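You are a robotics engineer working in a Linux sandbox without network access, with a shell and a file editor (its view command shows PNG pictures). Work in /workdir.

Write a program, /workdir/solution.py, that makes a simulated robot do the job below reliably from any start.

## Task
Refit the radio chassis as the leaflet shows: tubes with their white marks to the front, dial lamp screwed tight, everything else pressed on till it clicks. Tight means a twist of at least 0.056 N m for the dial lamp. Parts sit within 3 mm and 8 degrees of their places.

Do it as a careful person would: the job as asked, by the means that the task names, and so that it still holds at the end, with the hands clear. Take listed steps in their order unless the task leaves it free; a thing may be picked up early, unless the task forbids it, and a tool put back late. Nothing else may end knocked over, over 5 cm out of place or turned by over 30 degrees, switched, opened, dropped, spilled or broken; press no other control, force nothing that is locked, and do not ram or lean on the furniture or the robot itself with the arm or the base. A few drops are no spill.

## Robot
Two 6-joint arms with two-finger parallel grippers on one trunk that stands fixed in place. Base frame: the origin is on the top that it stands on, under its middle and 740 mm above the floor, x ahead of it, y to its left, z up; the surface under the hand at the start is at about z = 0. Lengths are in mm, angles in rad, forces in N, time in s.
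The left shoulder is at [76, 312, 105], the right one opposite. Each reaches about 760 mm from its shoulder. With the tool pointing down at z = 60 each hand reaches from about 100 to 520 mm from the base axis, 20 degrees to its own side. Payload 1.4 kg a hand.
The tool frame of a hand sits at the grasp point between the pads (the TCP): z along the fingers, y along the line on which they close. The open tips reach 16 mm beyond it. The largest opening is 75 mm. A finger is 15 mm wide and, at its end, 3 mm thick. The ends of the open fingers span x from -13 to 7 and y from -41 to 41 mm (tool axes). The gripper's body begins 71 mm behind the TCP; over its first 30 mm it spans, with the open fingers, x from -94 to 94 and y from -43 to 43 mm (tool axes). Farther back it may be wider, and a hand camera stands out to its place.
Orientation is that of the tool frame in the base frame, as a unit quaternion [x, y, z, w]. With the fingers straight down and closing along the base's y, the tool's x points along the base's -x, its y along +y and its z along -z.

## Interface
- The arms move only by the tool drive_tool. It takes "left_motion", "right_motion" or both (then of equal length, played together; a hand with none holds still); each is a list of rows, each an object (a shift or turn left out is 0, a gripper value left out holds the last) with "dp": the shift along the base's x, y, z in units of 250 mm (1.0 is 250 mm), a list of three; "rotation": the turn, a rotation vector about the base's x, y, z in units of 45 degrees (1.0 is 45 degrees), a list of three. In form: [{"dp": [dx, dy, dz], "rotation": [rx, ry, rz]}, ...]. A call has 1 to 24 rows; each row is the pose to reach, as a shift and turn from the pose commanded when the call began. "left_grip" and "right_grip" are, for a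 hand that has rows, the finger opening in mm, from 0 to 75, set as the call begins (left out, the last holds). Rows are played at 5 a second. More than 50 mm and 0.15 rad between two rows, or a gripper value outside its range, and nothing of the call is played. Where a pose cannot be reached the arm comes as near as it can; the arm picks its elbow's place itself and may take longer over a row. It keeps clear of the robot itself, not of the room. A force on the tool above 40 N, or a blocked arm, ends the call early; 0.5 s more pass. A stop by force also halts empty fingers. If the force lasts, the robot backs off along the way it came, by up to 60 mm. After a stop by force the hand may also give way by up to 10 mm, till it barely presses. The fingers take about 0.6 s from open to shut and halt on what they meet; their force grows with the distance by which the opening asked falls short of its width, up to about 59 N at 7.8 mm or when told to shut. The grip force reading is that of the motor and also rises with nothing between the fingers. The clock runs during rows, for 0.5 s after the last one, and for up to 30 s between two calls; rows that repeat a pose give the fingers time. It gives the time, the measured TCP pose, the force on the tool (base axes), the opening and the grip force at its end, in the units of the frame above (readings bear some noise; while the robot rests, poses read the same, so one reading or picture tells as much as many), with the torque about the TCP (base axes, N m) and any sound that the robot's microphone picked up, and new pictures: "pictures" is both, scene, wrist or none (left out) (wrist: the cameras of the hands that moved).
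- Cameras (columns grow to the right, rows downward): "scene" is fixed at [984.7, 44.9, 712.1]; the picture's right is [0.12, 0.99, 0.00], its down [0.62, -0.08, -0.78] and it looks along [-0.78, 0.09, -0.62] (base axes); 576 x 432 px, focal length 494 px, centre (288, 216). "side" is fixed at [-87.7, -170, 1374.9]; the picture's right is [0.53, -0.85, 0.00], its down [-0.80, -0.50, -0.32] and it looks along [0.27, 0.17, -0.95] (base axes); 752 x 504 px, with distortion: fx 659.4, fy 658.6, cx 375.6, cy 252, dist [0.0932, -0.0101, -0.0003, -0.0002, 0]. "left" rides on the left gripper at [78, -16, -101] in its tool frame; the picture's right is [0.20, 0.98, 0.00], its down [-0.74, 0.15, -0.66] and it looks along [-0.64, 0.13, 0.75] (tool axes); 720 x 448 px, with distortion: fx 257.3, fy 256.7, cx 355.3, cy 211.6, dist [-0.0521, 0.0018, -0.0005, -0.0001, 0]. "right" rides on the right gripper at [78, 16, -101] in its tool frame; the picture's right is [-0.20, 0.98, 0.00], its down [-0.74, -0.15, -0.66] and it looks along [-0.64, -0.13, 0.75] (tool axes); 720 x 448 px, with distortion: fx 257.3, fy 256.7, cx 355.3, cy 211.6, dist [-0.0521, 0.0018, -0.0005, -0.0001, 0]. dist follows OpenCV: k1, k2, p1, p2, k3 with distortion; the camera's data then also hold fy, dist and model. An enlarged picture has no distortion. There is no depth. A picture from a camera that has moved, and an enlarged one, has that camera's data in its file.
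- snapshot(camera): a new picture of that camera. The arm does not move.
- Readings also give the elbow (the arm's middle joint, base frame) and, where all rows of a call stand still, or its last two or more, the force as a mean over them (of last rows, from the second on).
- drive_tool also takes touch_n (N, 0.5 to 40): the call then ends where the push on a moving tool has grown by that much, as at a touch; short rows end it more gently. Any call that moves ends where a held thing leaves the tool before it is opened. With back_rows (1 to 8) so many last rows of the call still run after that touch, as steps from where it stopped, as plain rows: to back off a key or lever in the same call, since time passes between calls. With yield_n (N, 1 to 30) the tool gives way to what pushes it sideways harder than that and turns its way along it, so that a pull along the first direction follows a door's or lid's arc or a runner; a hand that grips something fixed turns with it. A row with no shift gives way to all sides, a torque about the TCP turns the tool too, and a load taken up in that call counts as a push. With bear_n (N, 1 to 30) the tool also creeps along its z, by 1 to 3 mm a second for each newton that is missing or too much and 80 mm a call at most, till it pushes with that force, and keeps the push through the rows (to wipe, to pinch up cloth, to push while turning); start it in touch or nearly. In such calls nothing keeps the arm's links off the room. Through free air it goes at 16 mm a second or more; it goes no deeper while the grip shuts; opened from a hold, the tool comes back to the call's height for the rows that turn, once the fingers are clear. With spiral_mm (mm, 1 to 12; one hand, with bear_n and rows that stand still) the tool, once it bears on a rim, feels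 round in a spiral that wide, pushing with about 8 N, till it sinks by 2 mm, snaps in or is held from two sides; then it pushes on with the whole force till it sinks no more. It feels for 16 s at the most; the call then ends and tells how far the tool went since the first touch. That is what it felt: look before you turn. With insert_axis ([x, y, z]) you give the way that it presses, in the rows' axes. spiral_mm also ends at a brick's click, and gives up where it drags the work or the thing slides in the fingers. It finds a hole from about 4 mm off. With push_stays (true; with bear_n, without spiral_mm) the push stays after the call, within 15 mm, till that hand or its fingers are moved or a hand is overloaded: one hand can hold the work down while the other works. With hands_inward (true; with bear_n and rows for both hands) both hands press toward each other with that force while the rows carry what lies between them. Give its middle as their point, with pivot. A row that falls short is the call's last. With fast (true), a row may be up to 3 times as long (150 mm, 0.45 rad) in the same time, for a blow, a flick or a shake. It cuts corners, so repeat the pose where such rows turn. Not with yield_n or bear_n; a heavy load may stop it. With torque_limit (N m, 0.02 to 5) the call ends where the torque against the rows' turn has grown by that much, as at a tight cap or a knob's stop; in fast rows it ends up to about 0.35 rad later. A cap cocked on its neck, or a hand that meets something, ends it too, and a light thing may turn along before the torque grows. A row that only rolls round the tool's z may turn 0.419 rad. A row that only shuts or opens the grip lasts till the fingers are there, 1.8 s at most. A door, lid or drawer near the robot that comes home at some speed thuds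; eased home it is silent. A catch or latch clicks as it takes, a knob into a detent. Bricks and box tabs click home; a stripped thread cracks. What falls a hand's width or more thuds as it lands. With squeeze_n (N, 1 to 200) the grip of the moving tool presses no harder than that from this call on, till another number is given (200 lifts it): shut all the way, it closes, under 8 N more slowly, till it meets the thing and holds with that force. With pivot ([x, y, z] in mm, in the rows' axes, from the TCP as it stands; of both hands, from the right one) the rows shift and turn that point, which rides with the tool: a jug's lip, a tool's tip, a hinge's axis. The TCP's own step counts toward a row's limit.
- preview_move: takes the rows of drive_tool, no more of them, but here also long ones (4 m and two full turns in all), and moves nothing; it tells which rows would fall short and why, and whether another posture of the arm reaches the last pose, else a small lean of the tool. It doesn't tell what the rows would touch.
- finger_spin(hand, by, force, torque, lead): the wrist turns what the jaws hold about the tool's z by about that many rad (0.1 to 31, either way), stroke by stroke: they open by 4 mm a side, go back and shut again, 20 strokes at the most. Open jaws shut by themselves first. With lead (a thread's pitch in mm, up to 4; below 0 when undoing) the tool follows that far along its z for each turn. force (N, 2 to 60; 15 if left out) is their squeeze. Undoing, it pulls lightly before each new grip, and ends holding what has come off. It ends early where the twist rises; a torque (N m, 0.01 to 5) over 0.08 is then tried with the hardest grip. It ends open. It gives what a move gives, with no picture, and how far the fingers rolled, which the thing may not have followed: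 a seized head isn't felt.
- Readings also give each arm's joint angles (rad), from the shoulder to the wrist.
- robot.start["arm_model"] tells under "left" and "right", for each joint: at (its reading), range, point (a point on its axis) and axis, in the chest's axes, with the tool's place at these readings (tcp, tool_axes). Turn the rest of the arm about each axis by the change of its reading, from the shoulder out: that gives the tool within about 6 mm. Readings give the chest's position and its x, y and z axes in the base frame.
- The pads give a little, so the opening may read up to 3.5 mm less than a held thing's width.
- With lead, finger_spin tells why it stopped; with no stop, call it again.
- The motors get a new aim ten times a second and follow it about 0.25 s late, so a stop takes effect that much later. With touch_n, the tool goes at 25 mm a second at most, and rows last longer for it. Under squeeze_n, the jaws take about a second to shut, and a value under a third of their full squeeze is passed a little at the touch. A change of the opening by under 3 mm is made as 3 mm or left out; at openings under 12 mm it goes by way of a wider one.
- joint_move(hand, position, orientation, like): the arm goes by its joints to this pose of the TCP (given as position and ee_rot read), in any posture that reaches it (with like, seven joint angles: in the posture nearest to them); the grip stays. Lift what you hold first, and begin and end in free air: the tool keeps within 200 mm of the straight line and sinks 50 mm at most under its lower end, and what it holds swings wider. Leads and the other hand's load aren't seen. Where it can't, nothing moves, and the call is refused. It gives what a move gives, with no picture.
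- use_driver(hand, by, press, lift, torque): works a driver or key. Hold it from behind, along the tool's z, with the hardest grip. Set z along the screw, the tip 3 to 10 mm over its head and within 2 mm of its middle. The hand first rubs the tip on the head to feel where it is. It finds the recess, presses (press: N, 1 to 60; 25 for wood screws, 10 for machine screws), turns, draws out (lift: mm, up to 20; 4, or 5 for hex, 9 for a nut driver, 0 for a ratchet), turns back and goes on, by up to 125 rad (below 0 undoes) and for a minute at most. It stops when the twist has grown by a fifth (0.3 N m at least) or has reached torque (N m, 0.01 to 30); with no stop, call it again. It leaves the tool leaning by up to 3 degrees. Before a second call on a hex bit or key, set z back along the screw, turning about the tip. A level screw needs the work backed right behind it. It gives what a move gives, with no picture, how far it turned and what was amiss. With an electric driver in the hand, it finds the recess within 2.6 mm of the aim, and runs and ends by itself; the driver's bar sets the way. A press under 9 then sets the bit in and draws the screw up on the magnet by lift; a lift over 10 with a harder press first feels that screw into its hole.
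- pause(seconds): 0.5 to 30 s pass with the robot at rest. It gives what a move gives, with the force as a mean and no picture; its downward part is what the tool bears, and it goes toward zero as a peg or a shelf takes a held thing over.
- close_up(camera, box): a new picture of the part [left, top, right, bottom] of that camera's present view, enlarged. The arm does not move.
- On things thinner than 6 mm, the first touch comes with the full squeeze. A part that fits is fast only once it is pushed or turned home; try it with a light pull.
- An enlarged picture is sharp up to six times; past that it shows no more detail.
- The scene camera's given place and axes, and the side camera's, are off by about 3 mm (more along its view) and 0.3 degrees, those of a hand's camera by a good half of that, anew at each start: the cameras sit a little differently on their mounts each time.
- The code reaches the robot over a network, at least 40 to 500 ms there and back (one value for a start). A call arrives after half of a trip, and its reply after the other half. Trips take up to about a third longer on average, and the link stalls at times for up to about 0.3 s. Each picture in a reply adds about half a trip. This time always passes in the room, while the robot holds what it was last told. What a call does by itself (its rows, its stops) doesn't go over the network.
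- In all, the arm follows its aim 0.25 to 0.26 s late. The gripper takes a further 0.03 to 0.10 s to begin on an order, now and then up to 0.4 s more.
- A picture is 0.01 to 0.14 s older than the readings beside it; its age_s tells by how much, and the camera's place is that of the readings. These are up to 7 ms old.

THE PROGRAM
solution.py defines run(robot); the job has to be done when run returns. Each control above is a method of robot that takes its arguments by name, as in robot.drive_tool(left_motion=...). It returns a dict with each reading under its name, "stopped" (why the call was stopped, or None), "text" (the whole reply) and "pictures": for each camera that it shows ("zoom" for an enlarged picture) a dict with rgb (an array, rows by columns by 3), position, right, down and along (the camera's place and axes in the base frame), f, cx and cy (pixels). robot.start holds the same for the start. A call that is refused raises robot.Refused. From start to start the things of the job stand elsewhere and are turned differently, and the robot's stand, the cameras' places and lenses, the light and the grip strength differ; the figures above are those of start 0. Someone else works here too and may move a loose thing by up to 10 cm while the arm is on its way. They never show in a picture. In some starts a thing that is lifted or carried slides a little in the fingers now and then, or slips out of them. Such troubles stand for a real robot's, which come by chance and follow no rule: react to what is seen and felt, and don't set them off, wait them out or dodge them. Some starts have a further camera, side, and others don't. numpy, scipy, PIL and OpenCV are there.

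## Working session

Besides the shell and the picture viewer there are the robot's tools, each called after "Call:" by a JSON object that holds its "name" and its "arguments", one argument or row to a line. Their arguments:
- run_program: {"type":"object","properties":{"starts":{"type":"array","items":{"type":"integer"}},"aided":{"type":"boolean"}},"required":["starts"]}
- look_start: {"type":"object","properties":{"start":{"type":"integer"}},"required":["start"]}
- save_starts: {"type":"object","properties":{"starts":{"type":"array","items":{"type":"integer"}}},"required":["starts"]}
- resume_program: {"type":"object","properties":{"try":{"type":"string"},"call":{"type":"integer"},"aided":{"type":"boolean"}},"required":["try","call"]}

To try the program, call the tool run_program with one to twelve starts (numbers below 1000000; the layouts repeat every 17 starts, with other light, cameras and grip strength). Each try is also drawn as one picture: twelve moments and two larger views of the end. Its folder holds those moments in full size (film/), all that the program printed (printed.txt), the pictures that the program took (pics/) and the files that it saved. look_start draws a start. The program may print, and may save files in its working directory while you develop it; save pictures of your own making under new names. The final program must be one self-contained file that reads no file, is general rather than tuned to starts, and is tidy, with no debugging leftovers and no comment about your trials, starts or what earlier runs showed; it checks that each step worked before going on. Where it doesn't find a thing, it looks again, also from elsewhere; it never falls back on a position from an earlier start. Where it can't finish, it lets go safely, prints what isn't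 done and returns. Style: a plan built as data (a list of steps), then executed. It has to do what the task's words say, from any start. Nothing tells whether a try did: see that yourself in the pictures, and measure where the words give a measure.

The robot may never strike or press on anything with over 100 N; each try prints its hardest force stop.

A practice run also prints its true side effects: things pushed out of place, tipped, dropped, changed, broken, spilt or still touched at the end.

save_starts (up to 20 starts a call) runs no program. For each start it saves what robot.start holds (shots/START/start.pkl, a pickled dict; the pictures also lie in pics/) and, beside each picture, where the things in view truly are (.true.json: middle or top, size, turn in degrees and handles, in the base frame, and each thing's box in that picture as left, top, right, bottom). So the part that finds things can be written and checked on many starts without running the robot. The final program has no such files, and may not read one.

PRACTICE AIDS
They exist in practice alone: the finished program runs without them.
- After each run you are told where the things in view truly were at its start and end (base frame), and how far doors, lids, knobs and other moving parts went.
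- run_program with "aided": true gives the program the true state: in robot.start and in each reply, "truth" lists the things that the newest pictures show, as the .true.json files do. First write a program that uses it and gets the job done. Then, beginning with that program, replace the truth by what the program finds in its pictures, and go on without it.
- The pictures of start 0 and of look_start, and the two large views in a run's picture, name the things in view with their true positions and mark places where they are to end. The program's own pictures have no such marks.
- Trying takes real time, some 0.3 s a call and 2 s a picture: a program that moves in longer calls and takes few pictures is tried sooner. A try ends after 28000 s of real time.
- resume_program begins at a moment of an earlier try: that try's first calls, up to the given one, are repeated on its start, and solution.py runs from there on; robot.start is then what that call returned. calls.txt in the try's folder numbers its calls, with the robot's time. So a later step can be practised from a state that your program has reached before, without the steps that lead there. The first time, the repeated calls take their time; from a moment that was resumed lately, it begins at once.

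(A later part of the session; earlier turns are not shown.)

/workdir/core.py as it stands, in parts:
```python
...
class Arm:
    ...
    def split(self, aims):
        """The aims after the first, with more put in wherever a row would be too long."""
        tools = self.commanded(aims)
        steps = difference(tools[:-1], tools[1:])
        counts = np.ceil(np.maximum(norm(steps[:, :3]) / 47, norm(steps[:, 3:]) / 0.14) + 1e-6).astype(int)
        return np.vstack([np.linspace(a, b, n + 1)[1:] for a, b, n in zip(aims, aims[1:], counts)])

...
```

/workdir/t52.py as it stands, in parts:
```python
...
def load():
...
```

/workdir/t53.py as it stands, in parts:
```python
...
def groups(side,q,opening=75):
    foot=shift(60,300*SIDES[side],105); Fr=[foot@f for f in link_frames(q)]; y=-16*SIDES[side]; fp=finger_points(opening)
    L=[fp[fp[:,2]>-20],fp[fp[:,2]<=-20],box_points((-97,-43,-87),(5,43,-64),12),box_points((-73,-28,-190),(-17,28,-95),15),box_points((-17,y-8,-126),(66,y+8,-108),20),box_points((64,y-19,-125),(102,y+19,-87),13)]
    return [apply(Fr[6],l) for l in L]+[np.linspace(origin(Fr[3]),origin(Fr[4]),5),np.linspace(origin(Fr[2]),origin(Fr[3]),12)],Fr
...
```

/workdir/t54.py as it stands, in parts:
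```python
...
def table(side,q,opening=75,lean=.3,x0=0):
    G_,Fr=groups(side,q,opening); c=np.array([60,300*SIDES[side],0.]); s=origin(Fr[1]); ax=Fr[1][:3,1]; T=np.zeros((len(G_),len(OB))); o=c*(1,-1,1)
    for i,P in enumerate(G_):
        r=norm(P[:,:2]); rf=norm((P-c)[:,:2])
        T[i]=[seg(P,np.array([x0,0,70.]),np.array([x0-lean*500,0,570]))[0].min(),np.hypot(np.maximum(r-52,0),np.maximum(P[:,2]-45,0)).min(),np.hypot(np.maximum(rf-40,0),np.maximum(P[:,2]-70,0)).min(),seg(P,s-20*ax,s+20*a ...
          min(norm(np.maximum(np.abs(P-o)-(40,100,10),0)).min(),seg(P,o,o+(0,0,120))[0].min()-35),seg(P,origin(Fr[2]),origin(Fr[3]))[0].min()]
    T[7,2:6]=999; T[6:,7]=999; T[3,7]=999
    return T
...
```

```bash
cd /workdir && for s in 25 22 33 100 21; do echo == $s; grep -E "TWIST|EXP|held|Setback|\[drive|Trace" runs/020_start$s/log.txt | python3 -c "
import sys,re
for l in sys.stdin:
    m=re.search(r'EXP (\d) (\d) T (\S+) (\[.*?\]) ft (\[.*?\]) (\[.*?\]) \(\[\((\S+), (\S+)\)\], (.*)\)',l)
    if m:
        k,j,T,lag,F,Tq,yaw,z,ch=m.groups()
        if j=='0': print(k,end=': ')
        print('T%s j6 %s tz %s yaw %s z%s |'%(T,lag.split(',')[-1][:-1],Tq.split(',')[-1][:-1],yaw,z),end=' ')
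        if j=='2': print(ch)
    elif 'held' in l: print('   ',l.split('held')[1].split(' ([')[0],end=' ')
    else: print(l.strip()[:200])
"; done
```

```text
== 25
83  221 TWIST left  h25 pitch   10 -> SEAT [339.  11.  60.] lean 0 cost 3.8  q [-45.  26. -14. -19. -10. -77.] | [-45.  26. -14. -19. -10. -77.] 150.0
     [-45.  27. -14. -19. -10. -77.] 13.7 0: T0.085 j6  0.58 tz  0.08 yaw -64.0 z80.0 | T0.053 j6  0.37 tz  0.05 yaw -115.0 z80.0 | T0.089 j6  0.54 tz  0.04 yaw -164.0 z79.0 | [[352.0, -70.0]]
     [-45.  27. -14. -19. -10. -77.] 13.5 1: T0.010 j6  0.2 tz  0.06 yaw 147.0 z79.0 | T0.066 j6  0.45 tz  0.05 yaw 97.0 z79.0 | T0.120 j6  0.75 tz  0.03 yaw 48.0 z79.0 | [[352.0, -70.0]]
     [-45.  27. -13. -19. -10. -77.] 13.0 2: T0.073 j6  0.49 tz  0.04 yaw -2.0 z78.0 | T0.064 j6  0.41 tz  0.08 yaw -52.0 z78.0 | T0.106 j6  0.62 tz  0.03 yaw -102.0 z78.0 | [[352.0, -70.0]]
     [-45.  27. -13. -19. -10. -77.] 7.1 3: T0.038 j6  0.36 tz  0.05 yaw -152.0 z78.0 | T0.081 j6  0.5 tz  0.06 yaw 159.0 z77.0 | T0.090 j6  0.54 tz  0.08 yaw 109.0 z77.0 | [[352.0, -70.0]]
     [-45.  26. -13. -19.  -9. -77.] 12.0 4: T0.077 j6  0.44 tz  0.06 yaw 59.0 z77.0 | T0.066 j6  0.37 tz  0.08 yaw 9.0 z77.0 | T0.098 j6  0.53 tz  0.06 yaw -41.0 z76.0 | [[352.0, -70.0]]
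     [-45.  27. -13. -20. -10. -77.] 13.9 5: T0.033 j6  0.26 tz  0.02 yaw -91.0 z76.0 | T0.050 j6  0.31 tz  0.02 yaw -141.0 z76.0 | T0.085 j6  0.48 tz  0.07 yaw 168.0 z76.0 | [[352.0, -70.0]]
     [-45.  27. -13. -19. -10. -77.] 6.6 6: T0.103 j6  0.74 tz  0.06 yaw 118.0 z75.0 | T0.081 j6  0.48 tz  0.04 yaw 68.0 z75.0 | T0.044 j6  0.29 tz  0.05 yaw 17.0 z75.0 | [[352.0, -70.0]]
     [-45.  27. -13. -19. -10. -77.] 13.1 7: T0.122 j6  0.8 tz  0.14 yaw -15.0 z75.0 | T0.162 j6  0.96 tz  0.17 yaw -15.0 z75.0 | T0.197 j6  1.06 tz  0.11 yaw -15.0 z75.0 | [[352.0, -70.0]]
     [-45.  26. -13. -20. -10. -77.] 11.0 8: T0.196 j6  1.2 tz  0.18 yaw -15.0 z75.0 | T0.197 j6  1.18 tz  0.17 yaw -15.0 z75.0 | T0.183 j6  0.99 tz  0.14 yaw -15.0 z75.0 | [[352.0, -70.0]]
== 22
55  128 TWIST left  h25 pitch   -0 -> SEAT [346. 128.  60.] lean 0 cost 2.5  q [-24.  17.   2. -17.  -2. -80.] | [-24.  17.   2. -17.  -2. -80.] 180.0
     [-24.  17.   2. -18.  -2. -80.] 14.2 0: T0.062 j6  0.37 tz  0.06 yaw 118.0 z80.0 | T0.051 j6  0.24 tz  0.06 yaw 57.0 z79.0 | T0.058 j6  0.28 tz  0.06 yaw -2.0 z79.0 | [[354.0, 40.0]]
     [-24.  16.   3. -18.  -2. -80.] 7.2 1: T0.095 j6  0.62 tz  0.02 yaw -61.0 z79.0 | T0.051 j6  0.34 tz  0.02 yaw -121.0 z79.0 | T0.134 j6  0.78 tz  0.05 yaw -180.0 z78.0 | [[354.0, 40.0]]
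     [-24.  17.   2. -18.  -2. -80.] 14.6 2: T0.089 j6  0.59 tz  0.05 yaw 121.0 z78.0 | T0.039 j6  0.23 tz  0.04 yaw 61.0 z78.0 | T0.058 j6  0.33 tz  0.06 yaw 2.0 z77.0 | [[354.0, 40.0]]
     [-24.  17.   3. -18.  -2. -80.] 6.3 3: T0.073 j6  0.48 tz  0.05 yaw -56.0 z77.0 | T0.078 j6  0.51 tz  0.07 yaw -116.0 z77.0 | T0.106 j6  0.66 tz  0.03 yaw -175.0 z77.0 | [[354.0, 40.0]]
     [-24.  17.   3. -18.  -2. -80.] 14.0 4: T0.108 j6  0.8 tz  0.05 yaw 127.0 z76.0 | T0.088 j6  0.62 tz  0.1 yaw 67.0 z76.0 | T0.117 j6  0.8 tz  0.09 yaw 9.0 z76.0 | [[354.0, 40.0]]
     [-24.  17.   3. -18.  -2. -80.] 6.8 5: T0.055 j6  0.39 tz  0.01 yaw -49.0 z75.0 | T0.063 j6  0.42 tz  0.07 yaw -108.0 z75.0 | T0.181 j6  1.03 tz  0.07 yaw -166.0 z75.0 | [[354.0, 40.0]]
     [-24.  17.   3. -18.  -2. -80.] 11.7 6: T0.197 j6  1.21 tz  0.14 yaw 177.0 z75.0 | T0.225 j6  1.43 tz  0.17 yaw 177.0 z75.0 | T0.215 j6  1.28 tz  0.17 yaw 177.0 z75.0 | [[354.0, 40.0]]
     [-24.  17.   3. -18.  -2. -80.] 12.8 7: T0.223 j6  1.34 tz  0.2 yaw 177.0 z75.0 | T0.219 j6  1.25 tz  0.19 yaw 177.0 z75.0 | T0.266 j6  1.5 tz  0.13 yaw 177.0 z75.0 | [[354.0, 40.0]]
     [-24.  17.   3. -18.  -2. -80.] 12.9 8: T0.190 j6  1.13 tz  0.15 yaw 177.0 z75.0 | T0.213 j6  1.29 tz  0.2 yaw 177.0 z75.0 | T0.204 j6  1.28 tz  0.16 yaw 177.0 z75.0 | [[354.0, 40.0]]
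== 33
60  145 TWIST left  h25 pitch   -0 -> SEAT [358. 125.  60.] lean 0 cost 2.4  q [-22.  17.   2. -18.   1. -82.] | [-22.  17.   2. -18.   1. -82.] 180.0
     [-22.  17.   2. -18.   1. -82.] 12.1 0: T0.032 j6  0.14 tz  0.06 yaw 120.0 z80.0 | T0.009 j6  -0.08 tz  0.03 yaw 60.0 z79.0 | T0.069 j6  0.34 tz  0.04 yaw 1.0 z79.0 | [[369.0, 42.0]]
     [-22.  17.   1. -18.   1. -82.] 13.4 1: T0.025 j6  0.29 tz  0.03 yaw -59.0 z79.0 | T0.029 j6  0.16 tz  0.08 yaw -118.0 z79.0 | T0.072 j6  0.45 tz  0.05 yaw -178.0 z78.0 | [[369.0, 42.0]]
     [-22.  17.   2. -18.   1. -82.] 8.8 2: T0.071 j6  0.59 tz  0.06 yaw 124.0 z78.0 | T0.032 j6  0.24 tz  0.07 yaw 64.0 z78.0 | T0.077 j6  0.46 tz  0.04 yaw 5.0 z77.0 | [[369.0, 42.0]]
     [-23.  17.   2. -19.   1. -82.] 12.3 3: T0.045 j6  0.28 tz  0.01 yaw -54.0 z77.0 | T0.052 j6  0.33 tz  0.0 yaw -113.0 z77.0 | T0.038 j6  0.2 tz  0.04 yaw -173.0 z76.0 | [[369.0, 42.0]]
     [-22.  17.   2. -18.   1. -82.] 13.0 4: T0.071 j6  0.5 tz  0.04 yaw 129.0 z76.0 | T0.032 j6  0.13 tz  0.04 yaw 69.0 z76.0 | T0.070 j6  0.34 tz  0.01 yaw 10.0 z76.0 | [[369.0, 42.0]]
     [-22.  17.   2. -18.   1. -82.] 13.0 5: T0.072 j6  0.51 tz  0.03 yaw -47.0 z75.0 | T0.021 j6  0.13 tz  0.05 yaw -107.0 z75.0 | T0.197 j6  1.15 tz  0.1 yaw -165.0 z75.0 | [[369.0, 42.0]]
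     [-22.  17.   2. -18.   1. -82.] 13.8 6: T0.229 j6  1.37 tz  0.2 yaw 180.0 z75.0 | T0.245 j6  1.36 tz  0.2 yaw 180.0 z75.0 | T0.285 j6  1.64 tz  0.19 yaw 180.0 z75.0 | [[369.0, 42.0]]
     [-23.  17.   2. -19.   1. -83.] 12.5 7: T0.238 j6  1.34 tz  0.22 yaw 180.0 z75.0 | T0.211 j6  1.24 tz  0.19 yaw 180.0 z75.0 | T0.219 j6  1.22 tz  0.17 yaw 180.0 z75.0 | [[369.0, 42.0]]
     [-23.  17.   2. -18.   1. -82.] 12.6 8: T0.175 j6  1.08 tz  0.17 yaw 180.0 z75.0 | T0.206 j6  1.25 tz  0.2 yaw 180.0 z75.0 | T0.197 j6  1.15 tz  0.19 yaw 180.0 z75.0 | [[369.0, 42.0]]
== 100
58  168 TWIST left  h25 pitch   -0 -> SEAT [337. 315.  60.] lean 0 cost 2.3  q [ 12.  -0.  20. -24.  -0. -76.] | [ 12.  -0.  20. -24.  -0. -76.] 180.0
     [ 12.   0.  20. -24.  -0. -76.] 4.8 0: T0.054 j6  0.4 tz  0.04 yaw -150.0 z80.0 | T0.094 j6  0.61 tz  0.05 yaw 151.0 z80.0 | T0.070 j6  0.36 tz  0.06 yaw 92.0 z79.0 | [[352.0, 230.0]]
     [ 12.  -0.  21. -24.  -1. -76.] 5.0 1: T0.056 j6  0.42 tz  0.04 yaw 33.0 z79.0 | T0.065 j6  0.42 tz  0.06 yaw -27.0 z79.0 | T0.091 j6  0.52 tz  0.07 yaw -86.0 z79.0 | [[352.0, 230.0]]
     [ 12.  -0.  21. -25.  -0. -76.] 5.0 2: T0.065 j6  0.36 tz  0.04 yaw -145.0 z78.0 | T0.066 j6  0.34 tz  0.05 yaw 157.0 z78.0 | T0.090 j6  0.48 tz  0.05 yaw 98.0 z78.0 | [[352.0, 230.0]]
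     [ 13.  -0.  21. -25.  -1. -76.] 4.5 3: T0.057 j6  0.53 tz  0.04 yaw 40.0 z77.0 | T0.087 j6  0.58 tz  0.04 yaw -18.0 z77.0 | T0.100 j6  0.61 tz  0.05 yaw -77.0 z77.0 | [[352.0, 230.0]]
     [ 12.   0.  21. -25.  -0. -76.] 6.9 4: T0.037 j6  0.27 tz  0.06 yaw -136.0 z77.0 | T0.083 j6  0.54 tz  0.07 yaw 165.0 z76.0 | T0.110 j6  0.62 tz  0.05 yaw 105.0 z76.0 | [[352.0, 230.0]]
     [ 12.   0.  21. -25.  -0. -76.] 5.2 5: T0.053 j6  0.48 tz  0.04 yaw 46.0 z76.0 | T0.066 j6  0.39 tz  0.04 yaw -15.0 z75.0 | T0.086 j6  0.49 tz  0.04 yaw -75.0 z75.0 | [[352.0, 230.0]]
     [ 12.  -0.  21. -25.  -1. -77.] 4.9 6: T0.132 j6  0.81 tz  0.1 yaw -132.0 z75.0 | T0.110 j6  0.7 tz  0.06 yaw -141.0 z75.0 | T0.111 j6  0.65 tz  0.1 yaw -142.0 z75.0 | [[352.0, 230.0]]
     [ 12.  -0.  21. -25.  -0. -76.] 5.1 7: T0.115 j6  0.83 tz  0.06 yaw -142.0 z75.0 | T0.107 j6  0.64 tz  0.09 yaw -142.0 z75.0 | T0.175 j6  1.0 tz  0.1 yaw -142.0 z75.0 | [[352.0, 230.0]]
     [ 12.  -0.  21. -25.  -1. -76.] 5.2 8: T0.066 j6  0.47 tz  0.08 yaw -142.0 z75.0 | T0.148 j6  0.89 tz  0.09 yaw -142.0 z75.0 | T0.104 j6  0.6 tz  0.07 yaw -142.0 z75.0 | [[352.0, 230.0]]
== 21
56  139 TWIST left  h25 pitch   -0 -> SEAT [286. 218.  60.] lean 0 cost 2.2  q [-10.  -5.  26. -20.   0. -85.] | [-10.  -5.  26. -20.   0. -85.] 180.0
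     [-10.  -5.  26. -20.   0. -85.] 12.2 0: T0.114 j6  0.65 tz  0.01 yaw -148.0 z80.0 | T0.087 j6  0.41 tz  0.05 yaw 151.0 z79.0 | T0.137 j6  0.74 tz  0.03 yaw 92.0 z79.0 | [[302.0, 130.0]]
     [ -9.  -4.  26. -20.   0. -85.] 11.7 1: T0.063 j6  0.42 tz  0.04 yaw 32.0 z79.0 | T0.087 j6  0.48 tz  0.04 yaw -28.0 z79.0 | T0.134 j6  0.76 tz  0.06 yaw -88.0 z78.0 | [[302.0, 130.0]]
     [-10.  -5.  26. -20.   0. -85.] 6.1 2: T0.112 j6  0.77 tz  0.02 yaw -147.0 z78.0 | T0.086 j6  0.54 tz  0.03 yaw 153.0 z78.0 | T0.122 j6  0.71 tz  0.05 yaw 93.0 z77.0 | [[302.0, 130.0]]
     [-10.  -5.  26. -21.   0. -85.] 11.9 3: T0.100 j6  0.67 tz  0.04 yaw 33.0 z77.0 | T0.093 j6  0.58 tz  0.04 yaw -27.0 z77.0 | T0.069 j6  0.42 tz  0.03 yaw -87.0 z76.0 | [[302.0, 130.0]]
     [ -9.  -4.  26. -21.   0. -85.] 12.7 4: T0.142 j6  0.88 tz  0.05 yaw -147.0 z76.0 | T0.103 j6  0.57 tz  0.06 yaw 152.0 z76.0 | T0.079 j6  0.37 tz  0.06 yaw 91.0 z76.0 | [[302.0, 130.0]]
     [-10.  -4.  26. -20.   1. -85.] 12.5 5: T0.065 j6  0.36 tz  0.04 yaw 32.0 z75.0 | T0.080 j6  0.36 tz  0.03 yaw -29.0 z75.0 | T0.189 j6  0.97 tz  0.16 yaw -87.0 z75.0 | [[302.0, 130.0]]
     [-10.  -4.  26. -21.   0. -85.] 13.2 6: T0.204 j6  1.2 tz  0.12 yaw -91.0 z75.0 | T0.143 j6  0.84 tz  0.14 yaw -91.0 z75.0 | T0.169 j6  0.96 tz  0.11 yaw -91.0 z75.0 | [[302.0, 130.0]]
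     [-10.  -4.  26. -21.   0. -85.] 12.8 7: T0.170 j6  1.01 tz  0.11 yaw -91.0 z75.0 | T0.154 j6  0.86 tz  0.12 yaw -91.0 z75.0 | T0.152 j6  0.86 tz  0.12 yaw -91.0 z75.0 | [[302.0, 130.0]]
     [-10.  -5.  26. -21.   0. -85.] 11.5 8: T0.145 j6  0.94 tz  0.11 yaw -91.0 z75.0 | T0.146 j6  0.85 tz  0.09 yaw -91.0 z75.0 | T0.161 j6  0.92 tz  0.13 yaw -91.0 z75.0 | [[302.0, 130.0]]
```

```bash
cd /workdir && timeout 550 python3 t54.py 2>&1 | cut -c1-220
```

```text
0.15 {'tip': 9, 'back': 8, 'body': 0, 'motor': -7, 'rod': -10, 'cam': 0, 'wrist': 46, 'fore': 30, 'mast': 14, 'mastfoot': -10, 'foot': 1, 'shoulder': 31, 'upper': 24, 'plate': 7, 'other': 4} 3089.000918647262
blocked [-10.2  -3.4   0.8   5.3  11.1  15.7  25.1  38.1] free [-17.1 -10.3  -6.1   1.7   8.3]
0.3 {'tip': 9, 'back': 7, 'body': 0, 'motor': -7, 'rod': -9, 'cam': 0, 'wrist': 47, 'fore': 30, 'mast': 19, 'mastfoot': -9, 'foot': 1, 'shoulder': 31, 'upper': 25, 'plate': 8, 'other': 5} 3107.8509004809825
blocked [-9.9 -3.2  0.9  5.4 11.6 16.6 27.6 42. ] free [-16.8  -9.8  -6.    1.7   8.2]
0.45 {'tip': 8, 'back': 6, 'body': -2, 'motor': -5, 'rod': -6, 'cam': -1, 'wrist': 38, 'fore': 30, 'mast': 21, 'mastfoot': -8, 'foot': 2, 'shoulder': 32, 'upper': 25, 'plate': 9, 'other': 6} 3092.7885314360274
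blocked [-10.3  -3.3   0.8   5.1  11.   15.8  25.7  53.7] free [-28.  -10.8  -6.1   1.7   8. ]
54 left [-107.  -13.   26.  -18.  -50.   34.] (4.0, 0.035, 23) mast:body 79
38 left [-101.   -9.   43.  -38.  -44.   61.] (4.0, 0.035, 9) mast:body 65 mastfoot:body 55
38 left [-104.  -10.   33.  -17.  -16.   26.] (6.0, 0.052, 19) mast:body 64 upper:cam 78 plate:tip 77
38 right [105. -17.  43. -39.  35. -43.] (3.0, 0.017, 14) mast:body 57 mastfoot:back 64
34 right [108.  -8.  23. -10.  39. -32.] (11.0, 0.105, 20) mast:body 70
33 right [ 84.   5.  36. -11.   5. -52.] (4.0, 0.052, 12) mastfoot:body 54 foot:tip 54 shoulder:tip 78 plate:tip 49
32 right [103.  -8.  33. -21.  35. -57.] (6.0, 0.07, 12) mast:body 60
32 left [-71.   7.  46. -20. -24.  69.] (2.0, 0.052, 20) foot:back 57 shoulder:back 78 plate:back 47
31 right [109. -10.  33. -10.  42.  40.] (11.0, 0.087, 20) mast:back 66 shoulder:cam 75 upper:cam 63
31 left [-88.   3.  35. -13.  -9.  35.] (4.0, 0.052, 10) mastfoot:body 54 foot:tip 60 plate:tip 47
31 right [103. -11.  38. -33.  38. -38.] (4.0, 0.035, 21) mast:body 57 mastfoot:back 58
30 right [-108.  -24.   46.  -20.   -7.   19.] (5.0, 0.052, 9) foot:tip 53 shoulder:back 69 upper:cam 60 plate:tip 46
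016_start2 1198 2 foot:tip 76 shoulder:cam 71 upper:cam 26 plate:tip 71
016_start2 1199 1 foot:tip 76 shoulder:cam 71 upper:cam 25 plate:tip 70
016_start2 1201 -2 foot:tip 31 shoulder:tip 38 upper:tip 39
016_start2 1202 -2 foot:tip 57 shoulder:cam 69 upper:cam 22 plate:tip 70
016_start2 1203 -2 foot:tip 57 shoulder:cam 69 upper:cam 22 plate:tip 70
018_start100 459 20 mast:back 64 mastfoot:back 65
018_start100 463 26 mast:back 70
018_start100 467 37 mast:back 76
018_start100 470 34 mast:back 74
018_start100 473 34 mast:back 73
018_start21 592 7 foot:tip 45 shoulder:back 46 upper:back 46 plate:tip 62
018_start27 114 7 foot:cam 31 shoulder:cam 72 upper:cam 73 plate:cam 14
018_start27 386 38 mastfoot:body 63
018_start27 390 38 mastfoot:body 76
018_start27 394 36 mastfoot:back 72
018_start27 401 18 mastfoot:back 32 foot:back 77 plate:back 33
018_start28 125 -1 foot:tip 39 shoulder:tip 63 upper:cam 23 plate:tip 72
018_start28 134 1 foot:tip 48 shoulder:tip 71 upper:cam 25 plate:tip 69
018_start28 143 1 foot:tip 47 shoulder:tip 71 upper:cam 25 plate:tip 68
018_start28 152 3 foot:tip 33 shoulder:back 42 upper:back 46 plate:tip 61
018_start28 161 2 foot:tip 61 shoulder:tip 74 upper:cam 26
018_start30 435 40 mast:body 79 mastfoot:body 66
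018_start30 439 41
018_start30 446 8 mastfoot:back 20 foot:back 74 plate:back 28
018_start33 626 -1 foot:tip 51 shoulder:tip 64 upper:cam 23
018_start33 635 6 foot:tip 27 shoulder:tip 46 upper:tip 46 plate:tip 71
018_start33 642 7 foot:tip 39 shoulder:tip 47 upper:tip 53
018_start33 651 3 foot:tip 56 shoulder:cam 79 upper:cam 28 plate:tip 60
018_start33 660 6 foot:tip 16 shoulder:back 48 upper:back 48 plate:tip 36
018_start33 669 4 foot:tip 57 shoulder:cam 78 upper:cam 28 plate:tip 60
018_start41 605 3 foot:tip 37 shoulder:tip 64 upper:cam 27 plate:tip 57
018_start41 609 0 foot:tip 36 shoulder:tip 59 upper:cam 25 plate:tip 64
018_start41 618 9 foot:back 48 shoulder:back 48 upper:back 49
```

```bash
cd /workdir && cat src/10_geometry.py src/20_shapes.py
```

```text
# ---------------------------------------------------------------- geometry


def norm(v):
    return np.sqrt(np.einsum("...i,...i->...", v, v))


def unit(v):
    return v / np.maximum(norm(v), 1e-9)[..., None]


def stack(*columns):
    return np.stack(np.broadcast_arrays(*columns), -1).astype(float)


def shift(x=0, y=0, z=0):
    p = stack(x, y, z)
    pose = np.zeros(p.shape[:-1] + (4, 4)) + np.eye(4)
    pose[..., :3, 3] = p
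    return pose


def turn(axis, angle):
    i, j = {"x": (1, 2), "y": (2, 0), "z": (0, 1)}[axis]
    pose = np.zeros(np.shape(angle) + (4, 4)) + np.eye(4)
    pose[..., i, i] = pose[..., j, j] = np.cos(angle)
    pose[..., j, i] = np.sin(angle)
    pose[..., i, j] = -np.sin(angle)
    return pose


def frame(origin, axes):
    pose = shift(*np.moveaxis(np.asarray(origin, float), -1, 0))
    pose[..., :3, :3] = axes
    return pose


def origin(pose):
    return pose[..., :3, 3]


def inverse(pose):
    back = np.swapaxes(pose[..., :3, :3], -1, -2)
    return frame(-(back @ pose[..., :3, 3:])[..., 0], back)


def rotate(pose, vectors):
    return vectors @ np.swapaxes(pose[..., :3, :3], -1, -2)


def apply(pose, points):
    return rotate(pose, points) + (origin(pose)[..., None, :] if pose.ndim > 2 else origin(pose))


def motion(step, about):
    """The pose change given by a shift and a rotation vector about a point."""
    step = np.asarray(step, float)
    axes = Rotation.from_rotvec(step[..., 3:].reshape(-1, 3)).as_matrix()
    axes = axes.reshape(step.shape[:-1] + (3, 3))
    return frame(step[..., :3] + about - axes @ about, axes)


def difference(a, b):
    """The shift and the rotation vector that carry pose a to pose b."""
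    change = b[..., :3, :3] @ np.swapaxes(a[..., :3, :3], -1, -2)
    turned = Rotation.from_matrix(change.reshape(-1, 3, 3)).as_rotvec()
    return np.concatenate([origin(b) - origin(a), turned.reshape(change.shape[:-1])], -1)


def blend(a, b, share):
    return motion(np.multiply.outer(share, difference(a, b)), origin(a)) @ a


def grid(*axes):
    return [values.ravel() for values in np.meshgrid(*axes, indexing="ij")]


def spread(low, high, step):
    """Evenly spaced values, the middles of equal pieces about one step long."""
    count = max(1, int(round(abs(high - low) / step)))
    return low + (np.arange(count) + 0.5) * (high - low) / count


def wrap(angle):
    return (angle + np.pi) % (2 * np.pi) - np.pi


def heading(pose):
    return np.arctan2(pose[..., 1, 0], pose[..., 0, 0])


def lean(pose):
    return np.arccos(np.clip(pose[..., 2, 2], -1, 1))
# ---------------------------------------------------------------- shapes of things

FAR = 60.0  # distances are exact up to here
UP, DOWN, OUT = 90 * DEG, -90 * DEG, 0.0  # the ways that a face next to a ring may look


class Shape:
    """The solid volume of a rigid thing and the edges that a camera sees of it."""

    def __init__(self):
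        self.solids = []
        self.creases = np.zeros((0, 4, 3))  # point, tangent and the normals of both faces
        self.walls = np.zeros((0, 5))  # axis x, axis y, radius, height, slope
        self.low, self.high = np.full(3, np.inf), np.full(3, -np.inf)

    def _solid(self, low, high, distance):
        self.solids.append((np.array(low), np.array(high), distance))
        self.low, self.high = np.minimum(self.low, low), np.maximum(self.high, high)
        self.corners = stack(*grid(*zip(self.low, self.high)))

    def _crease(self, *vectors):
        self.creases = np.vstack([self.creases, np.stack(np.broadcast_arrays(*vectors), 1)])

    def line(self, a, b, faces=((0, 0, 1), (0, 0, 1)), step=5):
        a, b = np.array(a, float), np.array(b, float)
        length = norm(b - a)
        if length > 8:
            along = unit(b - a)
            self._crease(a + np.outer(spread(2, length - 2, step), along), along, *faces)
        return self

    def rectangle(self, low, high, z, foot=False, step=5):
        corners = [(low[0], low[1], z), (high[0], low[1], z), (high[0], high[1], z), (low[0], high[1], z)]
        for i, side in enumerate([(0, -1, 0), (1, 0, 0), (0, 1, 0), (-1, 0, 0)]):
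            self.line(corners[i], corners[(i + 1) % 4], (side, side if foot else (0, 0, 1)), step)
        return self

    def block(self, low, high, top=True, foot=False, step=5, slope=0):
        """A box whose front may slope back."""
        middle, half = np.add(low, high) / 2, np.subtract(high, low) / 2

        def distance(points):
            beyond = np.abs(points - middle) - half
            if slope:
                front = (points[:, 2] * slope + low[0] - points[:, 0]) / np.hypot(1, slope)
                beyond[:, 0] = np.maximum(beyond[:, 0], front)
            return norm(np.maximum(beyond, 0)) + np.minimum(beyond.max(-1), 0)

        self._solid(low, high, distance)
        if top:
            self.rectangle(low, high, high[2], False, step)
        if foot:
            self.rectangle(low, high, low[2], True, step)
        return self

    def lathe(self, profile, rings=(), walls=(), at=(0, 0), step=3):
        """A body of revolution from (radius, height) corners, with its rings and its outline."""
        radii, heights = np.array(profile, float).T
        widest, bottom, top, cell = radii.max(), heights[0], heights[-1], 0.25
        r, z = np.arange(0, widest + FAR, cell), np.arange(bottom - FAR, top + FAR, cell)
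        inside = r[:, None] <= np.interp(z, heights, radii, -1, -1)
        table = np.float32(ndimage.distance_transform_edt(~inside) - ndimage.distance_transform_edt(inside)) * cell

        def distance(points):
            i = np.hypot(points[:, 0] - at[0], points[:, 1] - at[1]) / cell + 0.5
            j = (points[:, 2] - z[0]) / cell + 0.5
            return table[i.astype(int).clip(0, len(r) - 1), j.astype(int).clip(0, len(z) - 1)]

        self._solid((at[0] - widest, at[1] - widest, bottom), (at[0] + widest, at[1] + widest, top), distance)
        for radius, height, *faces in rings:
            a = spread(0, 2 * np.pi, min(step / radius, 0.6))
            c, s = np.cos(a), np.sin(a)
            self._crease(stack(at[0] + radius * c, at[1] + radius * s, height), stack(-s, c, 0),
                         *[stack(c * np.cos(face), s * np.cos(face), np.sin(face)) for face in faces])
        for (r0, z0), (r1, z1) in zip(profile, profile[1:]):
            if z1 > z0 and any(low <= z0 and z1 <= high for low, high in walls):
                t = spread(0, 1, step / np.hypot(r1 - r0, z1 - z0))
                wall = stack(*at, r0 + t * (r1 - r0), z0 + t * (z1 - z0), (r1 - r0) / (z1 - z0))
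                self.walls = np.vstack([self.walls, wall])
        self.profile = radii, heights
        return self

    def skin(self, step):
        """Points on the side of a body of revolution."""
        radii, heights = self.profile
        z, a = grid(np.linspace(0, heights[-1], 2 + int(heights[-1] / step)), spread(0, 2 * np.pi, step / radii.max()))
        r = np.interp(z, heights, radii)
        return stack(r * np.cos(a), r * np.sin(a), z)

    def distance(self, points, reach):
        result = np.full(len(points), float(reach))
        lowest, highest = points.min(0), points.max(0)
        for low, high, distance in self.solids:
            if (lowest < high + reach).all() and (highest > low - reach).all():
                near = within(points, low - reach, high + reach)
                result[near] = np.minimum(result[near], distance(points[near]))
        return result

    def edges(self, eye, thin=1):
        """Edge points, their tangents and whether they face the eye (or each of many eyes)."""
        eye = eye[..., None, :]
        point, tangent, face_a, face_b = np.moveaxis(self.creases[::thin], 1, 0)
        sight = unit(eye - point)
        facing = [np.maximum((sight * face_a).sum(-1), (sight * face_b).sum(-1)) > 0.05]
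        points, tangents = [point + 0 * sight], [tangent + 0 * sight]
        x, y, radius, z, slope = self.walls[::thin].T
        dx, dy = eye[..., 0] - x, eye[..., 1] - y
        grazing = (radius + slope * (eye[..., 2] - z)) / np.maximum(np.hypot(dx, dy), 1e-6)
        for sign in (1, -1):
            a = np.arctan2(dy, dx) + sign * np.arccos(grazing.clip(-1, 1))
            points.append(stack(x + radius * np.cos(a), y + radius * np.sin(a), z))
            tangents.append(stack(slope * np.cos(a), slope * np.sin(a), 1))
            facing.append(np.abs(grazing) < 0.97)
        return np.concatenate(points, -2), np.concatenate(tangents, -2), np.concatenate(facing, -1)


class Body:
    """A shape at a pose."""

    def __init__(self, shape, pose):
        self.shape, self.pose = shape, pose


def within(points, low, high):
    """The indices of the points inside a box."""
    index = np.flatnonzero(points[:, 2] < high[2])
    for axis in (1, 0, 2):
        column = points[index, axis]
        index = index[(column > low[axis]) & (column < high[axis])]
    return index


def distance_to(bodies, points, reach=FAR):
    """How far the points are from the table and the nearest body, up to reach; negative inside."""
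    flat = points.reshape(-1, 3)
    result = np.minimum(flat[:, 2], reach)
    for body in bodies:
        corners = apply(body.pose, body.shape.corners)
        near = within(flat, corners.min(0) - reach, corners.max(0) + reach)
        if len(near):
            result[near] = np.minimum(result[near], body.shape.distance(apply(inverse(body.pose), flat[near]), reach))
    return result.reshape(points.shape[:-1])
```

```bash
cd /workdir && cat > t57.py <<'E'
from t54 import *
B,F=load(); print(len(B),len(F)); B=[b for b in B if b[2]<12]
bands=[(0,15),(15,40),(40,70),(70,110),(110,160),(160,260)]
def pts(side,q):
    P=np.vstack(groups(side,q)[0][:6]); return P*(1,SIDES[side],1)
A=np.vstack([pts(f[0],f[1]) for f in F])
p=np.array([9,8,0,-7,-10,0,46,30,14,-10,1,31,24,7,4,-99])
out=[b for b in B if (table(b[0],b[1],75,.15)-p[:8,None]-p[None,8:]).min()>16]; print(len(out))
O=np.vstack([pts(b[0],b[1]) for b in out[::max(1,len(out)//6)]])
ims=[]
for lo,hi in bands:
    im=np.full((400,600,3),255,np.uint8)
    for P,c in((A,(0,0,0)),(O,(0,0,255))):
        Q=P[(P[:,2]>lo)&(P[:,2]<hi)]; u=(Q[:,1]+150).astype(int); v=(Q[:,0]+120).astype(int); k=(u>=0)&(u<600)&(v>=0)&(v<400); im[v[k],u[k]]=c
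    for x,y in((0,0),(60,300)): cv2.drawMarker(im,(y+150,x+120),(255,0,0))
    cv2.putText(im,'%d-%d'%(lo,hi),(5,20),0,.6,(0,128,0),2); ims.append(im)
cv2.imwrite('v/keep.png',np.vstack([np.hstack(ims[i:i+2]) for i in(0,2,4)]))
E
python3 t57.py
```

```text
2650 4868
144
```

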